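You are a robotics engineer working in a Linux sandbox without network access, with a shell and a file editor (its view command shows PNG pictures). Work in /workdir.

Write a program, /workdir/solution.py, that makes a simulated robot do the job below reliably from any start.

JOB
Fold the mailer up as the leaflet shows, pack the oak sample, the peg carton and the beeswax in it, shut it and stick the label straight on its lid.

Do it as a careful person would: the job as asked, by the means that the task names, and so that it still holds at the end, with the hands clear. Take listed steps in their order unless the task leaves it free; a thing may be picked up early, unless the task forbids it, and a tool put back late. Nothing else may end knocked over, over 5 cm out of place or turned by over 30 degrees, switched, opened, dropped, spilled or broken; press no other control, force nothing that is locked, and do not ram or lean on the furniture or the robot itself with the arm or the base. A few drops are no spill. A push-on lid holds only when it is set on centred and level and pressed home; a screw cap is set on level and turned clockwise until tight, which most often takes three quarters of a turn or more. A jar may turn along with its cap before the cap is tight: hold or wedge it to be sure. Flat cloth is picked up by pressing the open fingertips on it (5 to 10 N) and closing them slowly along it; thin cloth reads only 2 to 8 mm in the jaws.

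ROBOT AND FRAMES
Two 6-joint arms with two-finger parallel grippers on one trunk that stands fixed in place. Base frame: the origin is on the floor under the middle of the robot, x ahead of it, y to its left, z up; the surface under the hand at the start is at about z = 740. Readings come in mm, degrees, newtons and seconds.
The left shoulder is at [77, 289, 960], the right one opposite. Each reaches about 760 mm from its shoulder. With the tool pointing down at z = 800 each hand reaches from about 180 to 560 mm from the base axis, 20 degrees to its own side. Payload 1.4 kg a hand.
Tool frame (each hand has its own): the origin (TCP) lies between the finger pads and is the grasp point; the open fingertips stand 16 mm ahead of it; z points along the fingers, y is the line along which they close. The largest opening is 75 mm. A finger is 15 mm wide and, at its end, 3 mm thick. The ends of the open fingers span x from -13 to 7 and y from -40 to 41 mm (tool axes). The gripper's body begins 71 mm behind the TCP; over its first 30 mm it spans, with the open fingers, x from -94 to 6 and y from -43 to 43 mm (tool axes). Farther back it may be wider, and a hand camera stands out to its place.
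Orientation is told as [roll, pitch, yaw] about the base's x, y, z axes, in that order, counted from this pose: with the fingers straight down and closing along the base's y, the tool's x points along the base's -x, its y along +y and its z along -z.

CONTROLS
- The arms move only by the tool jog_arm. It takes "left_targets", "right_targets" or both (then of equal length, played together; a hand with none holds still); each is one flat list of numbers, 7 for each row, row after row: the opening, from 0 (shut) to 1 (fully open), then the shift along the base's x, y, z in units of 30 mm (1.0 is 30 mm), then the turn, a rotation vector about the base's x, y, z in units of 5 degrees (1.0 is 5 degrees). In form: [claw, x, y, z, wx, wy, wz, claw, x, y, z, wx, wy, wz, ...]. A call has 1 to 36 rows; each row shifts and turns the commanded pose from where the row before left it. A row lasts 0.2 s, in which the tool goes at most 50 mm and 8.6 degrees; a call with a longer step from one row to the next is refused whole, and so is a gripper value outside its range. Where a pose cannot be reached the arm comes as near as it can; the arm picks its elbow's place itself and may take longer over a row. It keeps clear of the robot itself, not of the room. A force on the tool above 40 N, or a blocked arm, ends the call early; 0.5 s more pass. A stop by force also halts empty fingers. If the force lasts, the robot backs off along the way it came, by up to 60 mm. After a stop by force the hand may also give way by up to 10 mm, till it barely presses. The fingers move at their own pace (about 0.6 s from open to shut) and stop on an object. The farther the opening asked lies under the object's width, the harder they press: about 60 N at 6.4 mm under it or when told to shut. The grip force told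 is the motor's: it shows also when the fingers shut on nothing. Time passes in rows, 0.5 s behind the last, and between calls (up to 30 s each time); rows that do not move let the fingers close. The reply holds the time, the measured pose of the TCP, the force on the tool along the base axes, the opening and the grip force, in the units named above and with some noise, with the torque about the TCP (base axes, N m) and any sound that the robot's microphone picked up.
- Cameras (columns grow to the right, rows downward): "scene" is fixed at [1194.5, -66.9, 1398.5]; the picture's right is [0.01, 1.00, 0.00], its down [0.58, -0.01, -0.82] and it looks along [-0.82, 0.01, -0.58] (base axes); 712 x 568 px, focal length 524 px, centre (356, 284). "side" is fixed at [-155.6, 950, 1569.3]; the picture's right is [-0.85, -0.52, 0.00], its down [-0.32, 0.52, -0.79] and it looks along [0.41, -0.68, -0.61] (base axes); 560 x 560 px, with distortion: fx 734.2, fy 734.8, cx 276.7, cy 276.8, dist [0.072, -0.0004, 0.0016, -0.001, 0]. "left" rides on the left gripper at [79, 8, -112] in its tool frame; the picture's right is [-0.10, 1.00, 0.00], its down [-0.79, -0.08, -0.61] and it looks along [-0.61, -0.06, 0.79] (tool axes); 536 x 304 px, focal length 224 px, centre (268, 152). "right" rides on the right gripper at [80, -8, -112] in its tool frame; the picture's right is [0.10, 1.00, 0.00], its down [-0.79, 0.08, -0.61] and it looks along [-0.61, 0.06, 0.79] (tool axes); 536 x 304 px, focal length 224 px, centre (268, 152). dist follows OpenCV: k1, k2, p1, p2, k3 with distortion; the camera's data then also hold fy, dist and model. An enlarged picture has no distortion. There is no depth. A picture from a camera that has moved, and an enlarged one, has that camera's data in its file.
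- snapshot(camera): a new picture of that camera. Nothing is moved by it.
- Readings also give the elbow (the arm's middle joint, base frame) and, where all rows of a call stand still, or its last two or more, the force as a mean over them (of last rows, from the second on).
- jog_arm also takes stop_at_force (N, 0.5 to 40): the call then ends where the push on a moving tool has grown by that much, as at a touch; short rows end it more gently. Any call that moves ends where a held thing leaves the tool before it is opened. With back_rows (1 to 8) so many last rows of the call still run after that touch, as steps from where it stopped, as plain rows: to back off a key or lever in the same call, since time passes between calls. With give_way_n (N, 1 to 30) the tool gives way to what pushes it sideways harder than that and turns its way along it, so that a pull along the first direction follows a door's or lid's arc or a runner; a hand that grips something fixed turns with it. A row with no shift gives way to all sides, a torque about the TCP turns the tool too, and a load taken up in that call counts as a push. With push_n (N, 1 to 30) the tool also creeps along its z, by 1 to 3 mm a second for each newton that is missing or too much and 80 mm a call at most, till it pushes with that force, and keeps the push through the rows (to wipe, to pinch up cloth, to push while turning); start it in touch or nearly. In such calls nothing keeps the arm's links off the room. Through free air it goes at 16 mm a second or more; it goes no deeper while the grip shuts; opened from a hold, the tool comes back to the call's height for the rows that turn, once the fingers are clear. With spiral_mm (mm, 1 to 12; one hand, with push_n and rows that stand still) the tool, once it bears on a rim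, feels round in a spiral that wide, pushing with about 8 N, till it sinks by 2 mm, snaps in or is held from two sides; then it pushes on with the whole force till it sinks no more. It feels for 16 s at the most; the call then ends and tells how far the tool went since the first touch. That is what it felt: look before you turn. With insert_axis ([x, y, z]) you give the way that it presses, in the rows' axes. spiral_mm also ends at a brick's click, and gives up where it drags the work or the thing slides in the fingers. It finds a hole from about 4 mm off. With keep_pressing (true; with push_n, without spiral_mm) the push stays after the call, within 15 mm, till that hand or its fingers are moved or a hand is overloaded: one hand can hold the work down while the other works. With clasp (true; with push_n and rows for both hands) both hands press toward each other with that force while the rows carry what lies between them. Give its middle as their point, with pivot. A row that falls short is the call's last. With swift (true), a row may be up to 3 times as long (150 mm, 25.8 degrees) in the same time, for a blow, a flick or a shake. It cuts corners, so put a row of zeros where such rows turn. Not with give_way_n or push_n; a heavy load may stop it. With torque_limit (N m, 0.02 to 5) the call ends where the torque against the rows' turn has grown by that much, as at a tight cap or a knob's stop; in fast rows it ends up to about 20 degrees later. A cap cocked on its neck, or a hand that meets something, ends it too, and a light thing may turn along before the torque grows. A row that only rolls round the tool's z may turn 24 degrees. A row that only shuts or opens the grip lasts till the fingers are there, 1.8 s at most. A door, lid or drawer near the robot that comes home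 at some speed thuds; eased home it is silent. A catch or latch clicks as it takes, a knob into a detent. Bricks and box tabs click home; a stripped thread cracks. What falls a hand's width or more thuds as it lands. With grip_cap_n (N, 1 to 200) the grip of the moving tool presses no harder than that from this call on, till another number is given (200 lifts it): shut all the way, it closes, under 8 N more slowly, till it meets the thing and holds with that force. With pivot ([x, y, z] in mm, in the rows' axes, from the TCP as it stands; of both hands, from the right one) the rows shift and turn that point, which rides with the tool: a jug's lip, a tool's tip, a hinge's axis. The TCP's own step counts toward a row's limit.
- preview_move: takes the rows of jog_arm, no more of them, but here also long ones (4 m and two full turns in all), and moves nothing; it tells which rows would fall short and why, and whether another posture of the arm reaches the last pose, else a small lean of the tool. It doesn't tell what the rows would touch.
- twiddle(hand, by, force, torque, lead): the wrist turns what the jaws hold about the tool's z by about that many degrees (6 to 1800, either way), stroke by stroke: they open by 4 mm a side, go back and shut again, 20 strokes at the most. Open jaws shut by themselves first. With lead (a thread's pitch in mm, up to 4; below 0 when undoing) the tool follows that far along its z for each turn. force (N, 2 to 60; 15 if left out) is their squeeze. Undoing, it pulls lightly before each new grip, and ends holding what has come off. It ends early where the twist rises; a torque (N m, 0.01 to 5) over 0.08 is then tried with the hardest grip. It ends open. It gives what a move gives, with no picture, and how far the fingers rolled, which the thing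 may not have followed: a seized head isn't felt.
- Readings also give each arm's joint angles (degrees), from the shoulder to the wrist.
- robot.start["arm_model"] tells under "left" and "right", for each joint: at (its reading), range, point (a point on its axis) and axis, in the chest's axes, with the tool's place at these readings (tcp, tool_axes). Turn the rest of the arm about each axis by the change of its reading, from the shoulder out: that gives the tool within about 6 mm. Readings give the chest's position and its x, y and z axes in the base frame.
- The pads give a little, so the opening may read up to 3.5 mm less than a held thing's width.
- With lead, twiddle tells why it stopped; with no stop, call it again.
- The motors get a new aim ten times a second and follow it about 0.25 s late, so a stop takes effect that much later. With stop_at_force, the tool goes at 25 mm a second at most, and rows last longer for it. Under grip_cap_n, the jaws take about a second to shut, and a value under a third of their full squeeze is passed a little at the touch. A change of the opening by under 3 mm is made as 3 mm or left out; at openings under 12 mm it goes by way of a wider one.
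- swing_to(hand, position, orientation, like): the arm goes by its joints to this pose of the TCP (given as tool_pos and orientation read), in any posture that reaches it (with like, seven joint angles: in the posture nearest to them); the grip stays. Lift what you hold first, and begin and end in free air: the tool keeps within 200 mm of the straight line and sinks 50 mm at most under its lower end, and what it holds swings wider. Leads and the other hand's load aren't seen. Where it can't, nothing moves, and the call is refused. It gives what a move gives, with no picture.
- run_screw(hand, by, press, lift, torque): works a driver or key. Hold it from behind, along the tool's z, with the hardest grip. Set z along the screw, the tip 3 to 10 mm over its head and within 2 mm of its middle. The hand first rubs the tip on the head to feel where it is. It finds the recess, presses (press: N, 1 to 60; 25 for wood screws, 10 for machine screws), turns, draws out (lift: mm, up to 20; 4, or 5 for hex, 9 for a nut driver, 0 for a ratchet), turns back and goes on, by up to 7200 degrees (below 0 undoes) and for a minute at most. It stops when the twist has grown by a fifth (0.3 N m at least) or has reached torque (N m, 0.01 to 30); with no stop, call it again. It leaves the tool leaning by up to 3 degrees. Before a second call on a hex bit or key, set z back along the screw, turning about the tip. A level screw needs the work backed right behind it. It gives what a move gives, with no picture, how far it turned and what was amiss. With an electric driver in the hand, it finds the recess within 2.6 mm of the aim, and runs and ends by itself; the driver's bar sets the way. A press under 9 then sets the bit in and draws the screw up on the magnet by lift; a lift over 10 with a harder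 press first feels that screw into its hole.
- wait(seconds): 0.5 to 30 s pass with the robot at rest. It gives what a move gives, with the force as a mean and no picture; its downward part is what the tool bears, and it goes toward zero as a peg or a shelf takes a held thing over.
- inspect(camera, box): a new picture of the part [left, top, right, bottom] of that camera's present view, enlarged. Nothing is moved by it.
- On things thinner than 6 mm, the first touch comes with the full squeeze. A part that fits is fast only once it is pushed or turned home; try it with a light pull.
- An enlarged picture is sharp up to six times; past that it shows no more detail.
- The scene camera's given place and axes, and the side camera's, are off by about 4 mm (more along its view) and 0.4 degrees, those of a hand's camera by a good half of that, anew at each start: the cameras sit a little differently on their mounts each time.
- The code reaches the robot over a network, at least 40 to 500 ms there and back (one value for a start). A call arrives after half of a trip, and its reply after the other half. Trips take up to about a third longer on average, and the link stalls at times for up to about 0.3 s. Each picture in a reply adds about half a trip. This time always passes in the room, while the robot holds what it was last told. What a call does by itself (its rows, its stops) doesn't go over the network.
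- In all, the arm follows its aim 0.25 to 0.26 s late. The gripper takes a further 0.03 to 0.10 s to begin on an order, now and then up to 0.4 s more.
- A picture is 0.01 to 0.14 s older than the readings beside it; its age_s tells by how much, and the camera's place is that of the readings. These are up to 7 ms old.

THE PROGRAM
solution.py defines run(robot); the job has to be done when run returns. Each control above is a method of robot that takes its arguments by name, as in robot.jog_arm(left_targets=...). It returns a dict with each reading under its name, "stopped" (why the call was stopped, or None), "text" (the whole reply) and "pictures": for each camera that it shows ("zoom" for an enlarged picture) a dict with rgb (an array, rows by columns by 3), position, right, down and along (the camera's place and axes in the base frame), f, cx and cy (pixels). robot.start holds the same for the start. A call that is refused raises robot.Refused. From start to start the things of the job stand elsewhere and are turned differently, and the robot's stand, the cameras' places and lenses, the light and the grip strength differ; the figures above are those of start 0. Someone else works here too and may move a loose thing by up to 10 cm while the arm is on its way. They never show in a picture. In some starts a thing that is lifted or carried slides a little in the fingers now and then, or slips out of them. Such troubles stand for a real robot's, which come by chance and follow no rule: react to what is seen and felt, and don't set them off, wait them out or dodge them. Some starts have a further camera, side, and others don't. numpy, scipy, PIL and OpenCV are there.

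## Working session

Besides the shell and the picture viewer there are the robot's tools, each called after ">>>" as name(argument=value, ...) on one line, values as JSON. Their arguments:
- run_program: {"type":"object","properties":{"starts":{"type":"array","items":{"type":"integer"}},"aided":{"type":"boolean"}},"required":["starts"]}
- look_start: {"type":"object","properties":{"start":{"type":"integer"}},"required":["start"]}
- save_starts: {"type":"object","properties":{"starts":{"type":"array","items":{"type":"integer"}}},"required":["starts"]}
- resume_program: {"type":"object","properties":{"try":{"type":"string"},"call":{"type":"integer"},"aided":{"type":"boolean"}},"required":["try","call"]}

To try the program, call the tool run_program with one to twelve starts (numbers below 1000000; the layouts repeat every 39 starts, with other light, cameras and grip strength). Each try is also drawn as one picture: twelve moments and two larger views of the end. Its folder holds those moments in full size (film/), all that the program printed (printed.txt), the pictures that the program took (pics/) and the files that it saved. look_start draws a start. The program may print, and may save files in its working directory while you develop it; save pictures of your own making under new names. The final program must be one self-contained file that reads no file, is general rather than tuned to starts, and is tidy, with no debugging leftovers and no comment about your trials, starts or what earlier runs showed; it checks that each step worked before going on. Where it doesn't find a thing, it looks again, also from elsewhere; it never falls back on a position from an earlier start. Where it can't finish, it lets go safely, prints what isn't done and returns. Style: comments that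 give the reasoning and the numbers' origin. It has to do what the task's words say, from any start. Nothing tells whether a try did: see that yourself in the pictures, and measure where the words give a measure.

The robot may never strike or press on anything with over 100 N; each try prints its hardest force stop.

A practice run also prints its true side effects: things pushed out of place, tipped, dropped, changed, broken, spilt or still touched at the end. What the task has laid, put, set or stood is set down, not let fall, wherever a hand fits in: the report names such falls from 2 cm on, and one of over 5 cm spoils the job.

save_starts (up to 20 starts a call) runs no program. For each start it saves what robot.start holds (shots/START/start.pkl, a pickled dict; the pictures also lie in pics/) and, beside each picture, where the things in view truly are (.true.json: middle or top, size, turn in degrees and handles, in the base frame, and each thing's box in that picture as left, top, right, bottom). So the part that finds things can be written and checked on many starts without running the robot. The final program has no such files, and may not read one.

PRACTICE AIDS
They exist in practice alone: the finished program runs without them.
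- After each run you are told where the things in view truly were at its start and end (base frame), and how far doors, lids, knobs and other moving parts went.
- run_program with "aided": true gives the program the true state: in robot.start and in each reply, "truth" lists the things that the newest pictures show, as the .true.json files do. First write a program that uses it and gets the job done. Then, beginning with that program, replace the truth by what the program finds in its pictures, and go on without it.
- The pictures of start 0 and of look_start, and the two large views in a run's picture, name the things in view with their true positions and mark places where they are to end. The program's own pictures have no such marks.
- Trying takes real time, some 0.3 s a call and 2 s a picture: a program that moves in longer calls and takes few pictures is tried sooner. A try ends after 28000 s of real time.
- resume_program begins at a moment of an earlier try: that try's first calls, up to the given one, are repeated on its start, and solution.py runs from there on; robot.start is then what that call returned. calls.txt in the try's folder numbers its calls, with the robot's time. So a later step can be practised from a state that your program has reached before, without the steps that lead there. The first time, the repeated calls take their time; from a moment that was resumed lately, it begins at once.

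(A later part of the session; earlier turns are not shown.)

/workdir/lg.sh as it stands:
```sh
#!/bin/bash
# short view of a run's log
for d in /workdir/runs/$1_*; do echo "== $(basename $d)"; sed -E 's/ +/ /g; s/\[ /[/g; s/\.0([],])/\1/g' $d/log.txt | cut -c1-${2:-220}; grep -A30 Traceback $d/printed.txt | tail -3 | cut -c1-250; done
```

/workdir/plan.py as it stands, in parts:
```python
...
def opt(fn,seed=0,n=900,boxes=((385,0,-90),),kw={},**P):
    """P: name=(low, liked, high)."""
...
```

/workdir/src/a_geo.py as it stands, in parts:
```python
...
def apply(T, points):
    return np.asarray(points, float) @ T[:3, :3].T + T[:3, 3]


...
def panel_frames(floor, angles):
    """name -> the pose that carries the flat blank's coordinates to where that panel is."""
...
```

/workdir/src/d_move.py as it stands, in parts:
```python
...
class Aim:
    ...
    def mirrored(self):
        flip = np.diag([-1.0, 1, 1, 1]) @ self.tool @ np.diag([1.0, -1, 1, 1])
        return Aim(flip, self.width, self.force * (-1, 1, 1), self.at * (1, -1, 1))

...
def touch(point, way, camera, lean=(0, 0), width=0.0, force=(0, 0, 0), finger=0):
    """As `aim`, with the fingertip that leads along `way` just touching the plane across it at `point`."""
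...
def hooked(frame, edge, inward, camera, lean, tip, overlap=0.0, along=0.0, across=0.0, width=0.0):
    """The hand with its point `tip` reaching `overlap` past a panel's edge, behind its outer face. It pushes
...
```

```bash
cd /workdir; ./lg.sh 031 150
```

```text
== 031_start28
== cal done at call 14 t=13
push right (207-54j) -0.3+1.0j 70.0 -> 377-0j -85
 look 21 521/633 [365.7 -7. -87.5] | M=366,-7,742,-88,0 
push left (-144+86j) 1.0+0.3j 40.0 -> 375-32j -93
 look 28 514/630 [373.9 -31.1 -94. ] | M=374,-32,742,-94,0 
push right (207-54j) -0.3+1.0j 40.0 -> 391-31j -88
 look 35 472/593 [395.4 -28.8 -86.3] | M=396,-30,742,-86,0 
== place done at call 37 t=46
 look 45 242/290 [395.5 -29.4 -86.3] | M=396,-29,742,-86,0 
47 t=61 edge: r [141 86 1] err[-3 -2 1] w32 M=396,-29,742,-86,0 
48 t=62 20: r [139 86 12] err[-3 -2 -6] w32 M=396,-29,742,-86,0 rbe=11
50 t=67 top: r [48 86 4] err[2 -2 -4] w32 M=396,-29,741,-86,0 rbe=3
 look 54 403/452 [396.1 -29.9 -86.3] rbe=3 | M=396,-29,742,-86,0 
 look 60 264/280 [396.4 -30.3 -86.3] rbe=3 | M=396,-29,742,-86,0 rbe=3
62 t=83 edge: r [141 89 1] err[-2 1 1] w32 M=396,-29,742,-86,0 rbe=3
63 t=84 20: r [136 89 16] err[-3 1 -2] w32 M=396,-29,742,-86,0 rbe=19
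65 t=89 top: r [49 88 8] err[3 0 1] w32 M=396,-29,741,-86,0 rbe=172
 look 69 421/467 [396.3 -29.8 -86.4] rbe=94 | M=396,-29,742,-86,0 
== rbe done at call 72 t=101
 look 80 233/268 [396.8 -29.3 -86.3] rbe=93 | M=396,-30,742,-86,0 rbe=80
82 t=117 edge: l [-142 82 2] err[2 -6 2] w32 M=396,-30,742,-86,0 rbe=80
83 t=118 20: l [-140 82 15] err[2 -6 -3] w32 M=396,-29,742,-87,0 lbe=12 rbe=80
85 t=123 top: l [-49 87 5] err[-3 -1 -2] w32 M=396,-29,742,-87,0 rbe=80 lbe=4
 look 89 373/450 [396.4 -29.7 -86.4] rbe=93 lbe=4 | M=396,-29,742,-87,0 rbe=80
 look 95 240/266 [396.8 -29.3 -86.4] rbe=93 lbe=4 | M=396,-29,742,-87,0 lbe=4 rbe=80
97 t=139 edge: l [-142 90 1] err[2 2 1] w32 M=396,-29,742,-87,0 lbe=4 rbe=80
98 t=140 20: l [-138 90 14] err[2 2 -3] w32 M=396,-29,742,-87,0 lbe=17 rbe=80
100 t=145 top: l [-49 92 9] err[-3 4 2] w32 M=396,-29,742,-87,0 lbe=172 rbe=80
 look 104 375/468 [396.7 -29.1 -86.5] rbe=93 lbe=94 | M=396,-29,742,-87,0 rbe=80
== lbe done at call 107 t=158
111 t=167 pinched: r [88 93 30] err[-2 -1 0] w2 M=396,-29,742,-87,0 rbe=90
112 t=170 lifted: r [87 -1 146] err[-3 1 0] w2 M=368,-31,792,-87,58 rbe=89 fw=58
113 t=173 lowered: r [88 88 50] err[-2 0 -1] w2 M=396,-29,749,-87,7 rbe=90 fw=7
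 look 120 572/713 [402. -30.8 -83.8] fr=16 rbe=96 lbe=95 | M=402,-31,742,-84,0 lbe=94 rbe=90
== start done at call 121 t=184
125 t=196 pressed: r [38 -18 26] err[2 -13 14] w0 M=413,-31,741,-81,0 fw=140 rfe=-6 lfe=-6 rbe=90
 look 129 99/446 [403.6 -30.3 -83.2] fr=84 rbe=97 lbe=95 | M=413,-31,742,-81,0 lbe=94 rbe=90
== front done at call 130 t=202
132 t=209 pressed: r [51 -58 38] err[3 -9 1] w0 M=413,-31,742,-81,0 rfe=166 fw=50 lbe=94 rbe=90
 look 136 257/495 [411.8 -31.2 -81. ] fr=58 rfe=61 rbe=97 lbe=95 | M=413,-31,742,-81,0 rfe=86 lbe=94 rbe=90
== rfe done at call 139 t=219
 142 ["left hand out of reach, approached as far as the arm can: row 12 (row 12: the arm would meet the robot's body; short by 16.0 mm and 0.0 degrees
    raise Hindered(reply["stopped"] or "a pose was out of reach")
<run_path>.Hindered: a pose was out of reach

== 031_start7
== cal done at call 14 t=11
push left (-207-54j) 0.3+1.0j 40.0 -> 383-20j -93
 look 21 440/635 [385.8 -24.7 -95.7] | M=387,-25,742,-96,0 
push right (144+86j) -1.0+0.3j 40.0 -> 397-0j -90
 look 28 460/678 [396.7 4.3 -88.1] | M=397,4,742,-88,0 
== place done at call 30 t=32
 look 38 234/270 [397.6 4.8 -88.1] | M=397,5,742,-88,0 
40 t=46 edge: r [142 86 5] err[-2 -2 5] w32 M=397,5,742,-88,0 rbe=3
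41 t=48 20: r [140 86 14] err[-2 -2 -3] w32 M=397,5,742,-88,0 rbe=13
43 t=52 top: r [47 89 4] err[1 1 -3] w32 M=397,5,741,-88,0 rbe=4
 look 47 406/453 [397.4 5.3 -88.1] rbe=4 | M=397,5,742,-88,0 
 look 53 254/269 [397.9 4.7 -88.1] rbe=4 | M=397,5,741,-88,0 rbe=5
55 t=67 edge: r [141 92 2] err[-2 4 2] w32 M=397,5,741,-88,0 rbe=4
56 t=68 20: r [137 90 15] err[-2 2 -3] w32 M=397,5,741,-88,0 rbe=19
58 t=73 top: r [47 88 10] err[1 0 2] w31 M=397,5,741,-88,0 rbe=172
 look 62 433/473 [397.9 4.7 -88.1] rbe=91 | M=397,5,742,-88,0 
== rbe done at call 65 t=84
 look 72 228/262 [397.5 4.8 -88.1] rbe=92 | M=397,5,742,-88,0 rbe=81
74 t=98 edge: l [-142 86 3] err[2 -2 3] w32 M=397,5,742,-88,0 rbe=81
75 t=99 20: l [-140 86 14] err[2 -2 -4] w32 M=397,5,742,-88,0 lbe=11 rbe=81
77 t=104 top: l [-49 88 5] err[-3 0 -3] w32 M=397,5,742,-88,0 rbe=81
 look 81 393/448 [397.2 4.3 -88. ] rbe=92 | M=397,5,742,-88,0 rbe=81
 look 87 238/265 [397.6 4.8 -88.1] rbe=92 | M=397,5,742,-88,0 rbe=81
89 t=119 edge: l [-143 90 2] err[1 2 2] w32 M=397,5,742,-88,0 rbe=81
90 t=120 20: l [-139 90 16] err[2 2 -2] w32 M=397,5,742,-88,0 lbe=14 rbe=81
92 t=125 top: l [-49 88 5] err[-2 0 -3] w32 M=397,5,742,-88,0 rbe=81 lbe=3
 look 96 405/451 [397.4 5. -88. ] rbe=92 lbe=3 | M=397,5,742,-88,0 rbe=81
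 look 99 240/259 [397.7 5.1 -88. ] rbe=92 lbe=3 | M=397,5,742,-88,0 lbe=3 rbe=81
101 t=137 edge: l [-141 88 3] err[2 0 3] w32 M=397,5,742,-88,0 lbe=4 rbe=81
102 t=138 20: l [-138 88 15] err[2 0 -2] w32 M=397,5,742,-88,0 lbe=16 rbe=81
104 t=143 top: l [-49 88 9] err[-2 0 2] w32 M=397,5,742,-88,0 lbe=172 rbe=81
 look 108 401/454 [397.4 4.5 -88. ] rbe=92 lbe=93 | M=397,5,742,-88,0 rbe=81
== lbe done at call 111 t=155
115 t=164 pinched: r [88 94 30] err[-2 0 0] w2 M=397,5,741,-88,0 rbe=90
116 t=167 lifted: r [90 -1 147] err[0 1 0] w2 M=369,4,792,-88,58 rbe=90 fw=58
117 t=169 lowered: r [89 88 53] err[-1 -1 2] w2 M=396,5,751,-88,9 rbe=90 fw=9
 look 124 647/732 [398. 3.2 -87. ] fr=18 rbe=97 lbe=93 | M=398,3,742,-87,0 lbe=92
== start done at call 125 t=181
129 t=192 pressed: r [36 -18 29] err[0 -12 17] w0 M=407,3,741,-85,0 fw=141 rfe=-7 lfe=-7 rbe=90
 look 133 322/486 [406.3 3.1 -84.7] fr=74 rbe=97 lbe=93 | M=407,3,742,-85,0 lbe=92
== front done at call 134 t=198
136 t=204 pressed: r [52 -66 38] err[4 -10 0] w0 M=407,3,742,-85,0 rfe=161 fw=51 lbe=92 rbe=90
 look 140 333/494 [407. 3.4 -84.6] fr=58 rfe=56 rbe=97 lbe=94 | M=407,3,742,-85,0 rfe=83 lbe=92
== rfe done at call 143 t=213
 146 ["left hand out of reach, approached as far as the arm can: row 12 (row 12: the arm would meet the robot's body; short by 10.0 mm and 0.0 degrees
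    raise Hindered(reply["stopped"] or "a pose was out of reach")
<run_path>.Hindered: a pose was out of reach
```

```bash
cd /workdir; cp src/g_fold.py old/g_fold_031.py
cat > t14.py <<'E'
from plan import *
import sys,plan
BX=[(395,-30,-90),(395,70,-90)]
EARS={f'{s} {w} ear':92 for s in('left','right') for w in('front','back')}
def F(an,n): return panel_frames(np.eye(4),an)[n]
def hold(u,v,cam,l1,l2,w=0): return touch((u,v,3),-Z,cam,(l1,l2),w).mirrored()
def on_ear(an,wall,cam,lu,lv,w=0,finger=0):
    s=1 if wall=='back' else -1; fr=F(an,f'right {wall} ear')
    return touch(apply(fr,(114,s*124.2,1.5)),-s*fr[:3,1],cam,(lu,lv),w,finger=finger)
which=sys.argv[1]
for key,s,wall in(('a',1,'back'),('b',-1,'front')):
  if key in which:
    def f(hu,hv,hc,hl,hl2):
        st=[]
        for a in (0,60,120,176):
            an={**EARS,f'right {wall} ear':a}
            if wall=='back': an['left front ear']=an['right front ear']=0
            st.append((dict(left=hold(hu,s*hv,hc,hl,hl2),right=hooked(F(an,f'right {wall} ear'),(144,s*88),-X,-90,(np.interp(a,(10,60),(8,27)),0),(0,-16,16.3),np.interp(a,(35,70),(0,10)),width=32)),an))
        return st
    opt(f,n=250,boxes=BX,kw=dict(free=22),hu=(20,60,80),hv=(10,45,56),hc=(-10,0,10),hl=(5,25,40),hl2=(-15,0,10))
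if 'c' in which:  # first creasing, front
    def f(hu,hv,hl,hl2,c0,u0,v0,c1,u1,v1):
        st=[]
        for a in (0,45,91):
            g=lambda *x:np.interp(a,(0,91),x); an={**EARS,'front':a}
            st.append((dict(left=hold(hu,hv,0,hl,hl2,75),right=on_ear(an,'front',g(c0,c1),g(u0,u1),g(v0,v1))),an))
        return st
    opt(f,n=400,boxes=BX,kw=dict(free=14),hu=(60,100,215),hv=(-5,0,5),hl=(10,25,40),hl2=(-1,0,1),c0=(-20,0,20),u0=(-5,0,15),v0=(-15,-8,0),c1=(-20,0,20),u1=(-5,0,20),v1=(-10,0,10))
if 'd' in which:  # back
    def f(hu,hv,hl,hl2,c0,u0,v0,c1,u1,v1):
        st=[]
        for a in (0,45,91):
            g=lambda *x:np.interp(a,(0,91),x); an={**EARS,'front':46,'back':a}
            st.append((dict(left=hold(hu,hv,0,hl,hl2,0),right=on_ear(an,'back',g(c0,c1),g(u0,u1),g(v0,v1))),an))
        return st
    opt(f,n=400,boxes=BX,kw=dict(free=14),hu=(60,100,215),hv=(0,20,30),hl=(10,25,40),hl2=(-15,0,10),c0=(-20,0,20),u0=(-5,0,15),v0=(-5,6,15),c1=(-20,0,20),u1=(-5,0,20),v1=(-30,-15,0))
if 'e' in which:  # lid bend, then catch
    def f(rc,ru,rv,pu,pv,c,lu,lv0,lv1,cu,cc):
        st=[]
        for a in (0,-25,-52):
            an={**EARS,'front':46,'back':91,'lid':a}; fr=F(an,'lid')
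            st.append((dict(right=on_ear(an,'back',rc,ru,rv),left=touch(apply(fr,(pu,pv,3)),-fr[:3,2],c,(lu,np.interp(a,(-52,0),(lv1,lv0)))).mirrored()),an))
        for a in (46,70,91):
            an={**EARS,'front':a,'back':91,'lid':-24}
            st.append((dict(right=on_ear(an,'back',rc,ru,rv),left=on_ear(an,'front',cc,cu,-6*(a<91),65.5,1).mirrored()),an))
        return st
    opt(f,n=500,boxes=BX,kw=dict(free=14),rc=(-25,0,25),ru=(-5,0,25),rv=(-30,-15,0),pu=(20,60,76),pv=(200,230,238),c=(-90,0,20),lu=(0,15,40),lv0=(-45,-25,-10),lv1=(-45,-15,0),cu=(0,0,25),cc=(-1,0,1))
if 'r' in which:  # roll
    def f(cu,v,c,u0,u1,u2,lv0,lv1,lv2):
        st=[]
        for e,lu,lv,w,r in ((0,u0,lv0,75,52),(45,(u0+u1)/2,(lv0+lv1)/2,75,52),(90,u1,lv1,75,55),(135,(u1+u2)/2,(lv1+lv2)/2,42,48),(180,u2,lv2,10,42)):
            an={**EARS,'front':91,'back':91,'lid':-24,'right outer':90,'right top':min(e,90),'right inner':max(e-90,0)}; fr=F(an,'right inner')
            st.append((dict(left=on_ear(an,'front',0,cu,0,65.5,1).mirrored(),right=touch(apply(fr,(169.2+r,v,0)),fr[:3,2],c,(lu,lv),w,finger=1)),an))
        return st
    opt(f,n=500,boxes=BX,kw=dict(free=50),cu=(0,0,25),v=(-25,0,10),c=(-91,-90,-89),u0=(5,20,35),u1=(12,20,35),u2=(-1,0,1),lv0=(-35,-10,0),lv1=(-35,-15,0),lv2=(-40,-20,0))
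E
(python3 t14.py abc > tmp/o1 &  python3 t14.py der > tmp/o2; wait); cat tmp/o1 tmp/o2
```

```text
cost 0.01 hu=70 hv=37 hc=0 hl=30 hl2=-2
   (395, -30, -90) gap 44 (1.3) #3 palm-finger
   (395, 70, -90) gap 44 (1.3) #3 palm-finger
cost 0.02 hu=76 hv=39 hc=-1 hl=33 hl2=2
   (395, -30, -90) gap 44 (1.3) #3 palm-finger; l card 8 (1.3) #0 finger[-15.  17. -33.] left front ear
   (395, 70, -90) gap 44 (1.3) #3 palm-finger; l card 8 (1.3) #0 finger[-15.  17. -33.] left front ear
cost 0.01 hu=132 hv=-0 hl=27 hl2=-0 c0=1 u0=2 v0=-8 c1=1 u1=1 v1=-1
   (395, -30, -90) clear
   (395, 70, -90) clear
cost 0.15 hu=125 hv=17 hl=30 hl2=-11 c0=15 u0=6 v0=-4 c1=-2 u1=5 v1=-26
   (395, -30, -90) r card 16 (1.2) #2 w4[-70.   0.   0.] tuck
   (395, 70, -90) r joint 8 (1.0) #0 j3=30; r card 4 (1.2) #0 finger[-8.  8. -8.] right back ear; l card 17 (1.2) #2 w4[70.  0.  0.] left wing
cost 0.22 rc=4 ru=24 rv=-24 pu=69 pv=226 c=-15 lu=20 lv0=-32 lv1=-15 cu=19 cc=0
   (395, -30, -90) gap 42 (1.2) #4 finger-finger; r card 12 (1.2) #0 palm[ -5. -43. -62.] right wing
   (395, 70, -90) gap 42 (1.2) #4 finger-finger; r card 12 (1.2) #0 palm[ -5. -43. -62.] right wing
cost 0.26 cu=21 v=-20 c=-90 u0=25 u1=21 u2=0 lv0=-3 lv1=-14 lv2=-10
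   (395, -30, -90) r card 8 (0.9) #4 finger[-98.   0. -49.] right wing; gap 45 (1.3) #2 palm-finger
   (395, 70, -90) r card 8 (0.9) #4 finger[-98.   0. -49.] right wing; gap 39 (1.1) #4 finger-w4
```

```bash
cd /workdir; sed -i 's/hu=(60,100,215),hv=(-5,0,5)/hu=(10,20,80),hv=(-5,0,5)/; s/hu=(60,100,215),hv=(0,20,30)/hu=(10,20,80),hv=(-30,0,30)/; s/u0=(-5,0,15)/u0=(10,14,24)/g; s/u1=(-5,0,20)/u1=(10,14,24)/g' t14.py; (python3 t14.py c > tmp/o1 &  python3 t14.py d > tmp/o2; wait); cat tmp/o1 tmp/o2
```

```text
cost 0.92 hu=62 hv=5 hl=12 hl2=1 c0=0 u0=18 v0=-5 c1=20 u1=24 v1=-4
   (395, -30, -90) l card 5 (0.5) #1 finger[  7.  28. -62.] left front ear; gap 34 (1.0) #2 finger-finger; r bar 36 (1.3) #0 w4
   (395, 70, -90) l card 5 (0.5) #1 finger[  7.  28. -62.] left front ear; gap 34 (1.0) #2 finger-finger
cost 0.95 hu=19 hv=-29 hl=33 hl2=-9 c0=17 u0=11 v0=-2 c1=15 u1=24 v1=-22
   (395, -30, -90) gap 15 (0.4) #2 palm-finger; l card 12 (1.0) #0 palm[  6. -25. -76.] left front ear; r card 4 (1.1) #0 finger[-14.  10. -16.] right back ear
   (395, 70, -90) gap 15 (0.4) #2 palm-finger; l card 12 (1.0) #0 palm[  6. -25. -76.] left front ear; r card 4 (1.1) #0 finger[-14.  10. -16.] right back ear
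```

```bash
cd /workdir; sed -i 's/hold(hu,hv,0,hl,hl2,75)/hold(hu,hv,-90,hl,hl2,0)/; s/hold(hu,hv,0,hl,hl2,0)/hold(hu,hv,-90,hl,hl2,0)/; s/hv=(-5,0,5)/hv=(-20,0,45)/; s/hl2=(-1,0,1)/hl2=(-15,0,10)/' t14.py; (python3 t14.py c > tmp/o1 &  python3 t14.py d > tmp/o2; wait); cat tmp/o1 tmp/o2
```

```text
cost 0.02 hu=33 hv=9 hl=21 hl2=-3 c0=-1 u0=14 v0=-7 c1=-2 u1=14 v1=2
   (395, -30, -90) l card 12 (1.2) #0 palm[-62.  34. -62.] left back ear; gap 44 (1.3) #2 palm-finger; r bar 36 (1.3) #0 w4
   (395, 70, -90) gap 41 (1.2) #2 fore-w4; l card 12 (1.2) #0 palm[-62.  34. -62.] left back ear
cost 1.97 hu=64 hv=-12 hl=30 hl2=-15 c0=18 u0=19 v0=3 c1=-15 u1=17 v1=-30
   (395, -30, -90) l card -1 (-0.1) #2 palm[-94. -20. -62.] left wing; r card 13 (1.2) #2 palm[-94. -43. -62.] tuck
   (395, 70, -90) l card -1 (-0.1) #2 palm[-94. -20. -62.] left wing; r card 13 (1.2) #2 palm[-94. -43. -62.] tuck
```

```bash
cd /workdir; ls; wc -l src/*.py
```

```text
__pycache__
body.py
caps.py
capsfit.py
ckpt
dv.py
fake.py
lg.sh
lib0.py
mk.sh
mont.py
old
pics
plan.py
runs
shots
solution.py
src
start0
t1.py
t10.py
t11.py
t12.py
t13.py
t14.py
t2.py
t3.py
t5.py
t6.py
t7.py
t8.py
t9.py
tmp
tools.py
  195 src/a_geo.py
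  210 src/b_see.py
  150 src/c_world.py
  213 src/d_move.py
   83 src/e_work.py
  153 src/f_push.py
   90 src/g_fold.py
   90 src/y_dev.py
   14 src/z_exp.py
 1198 total
```

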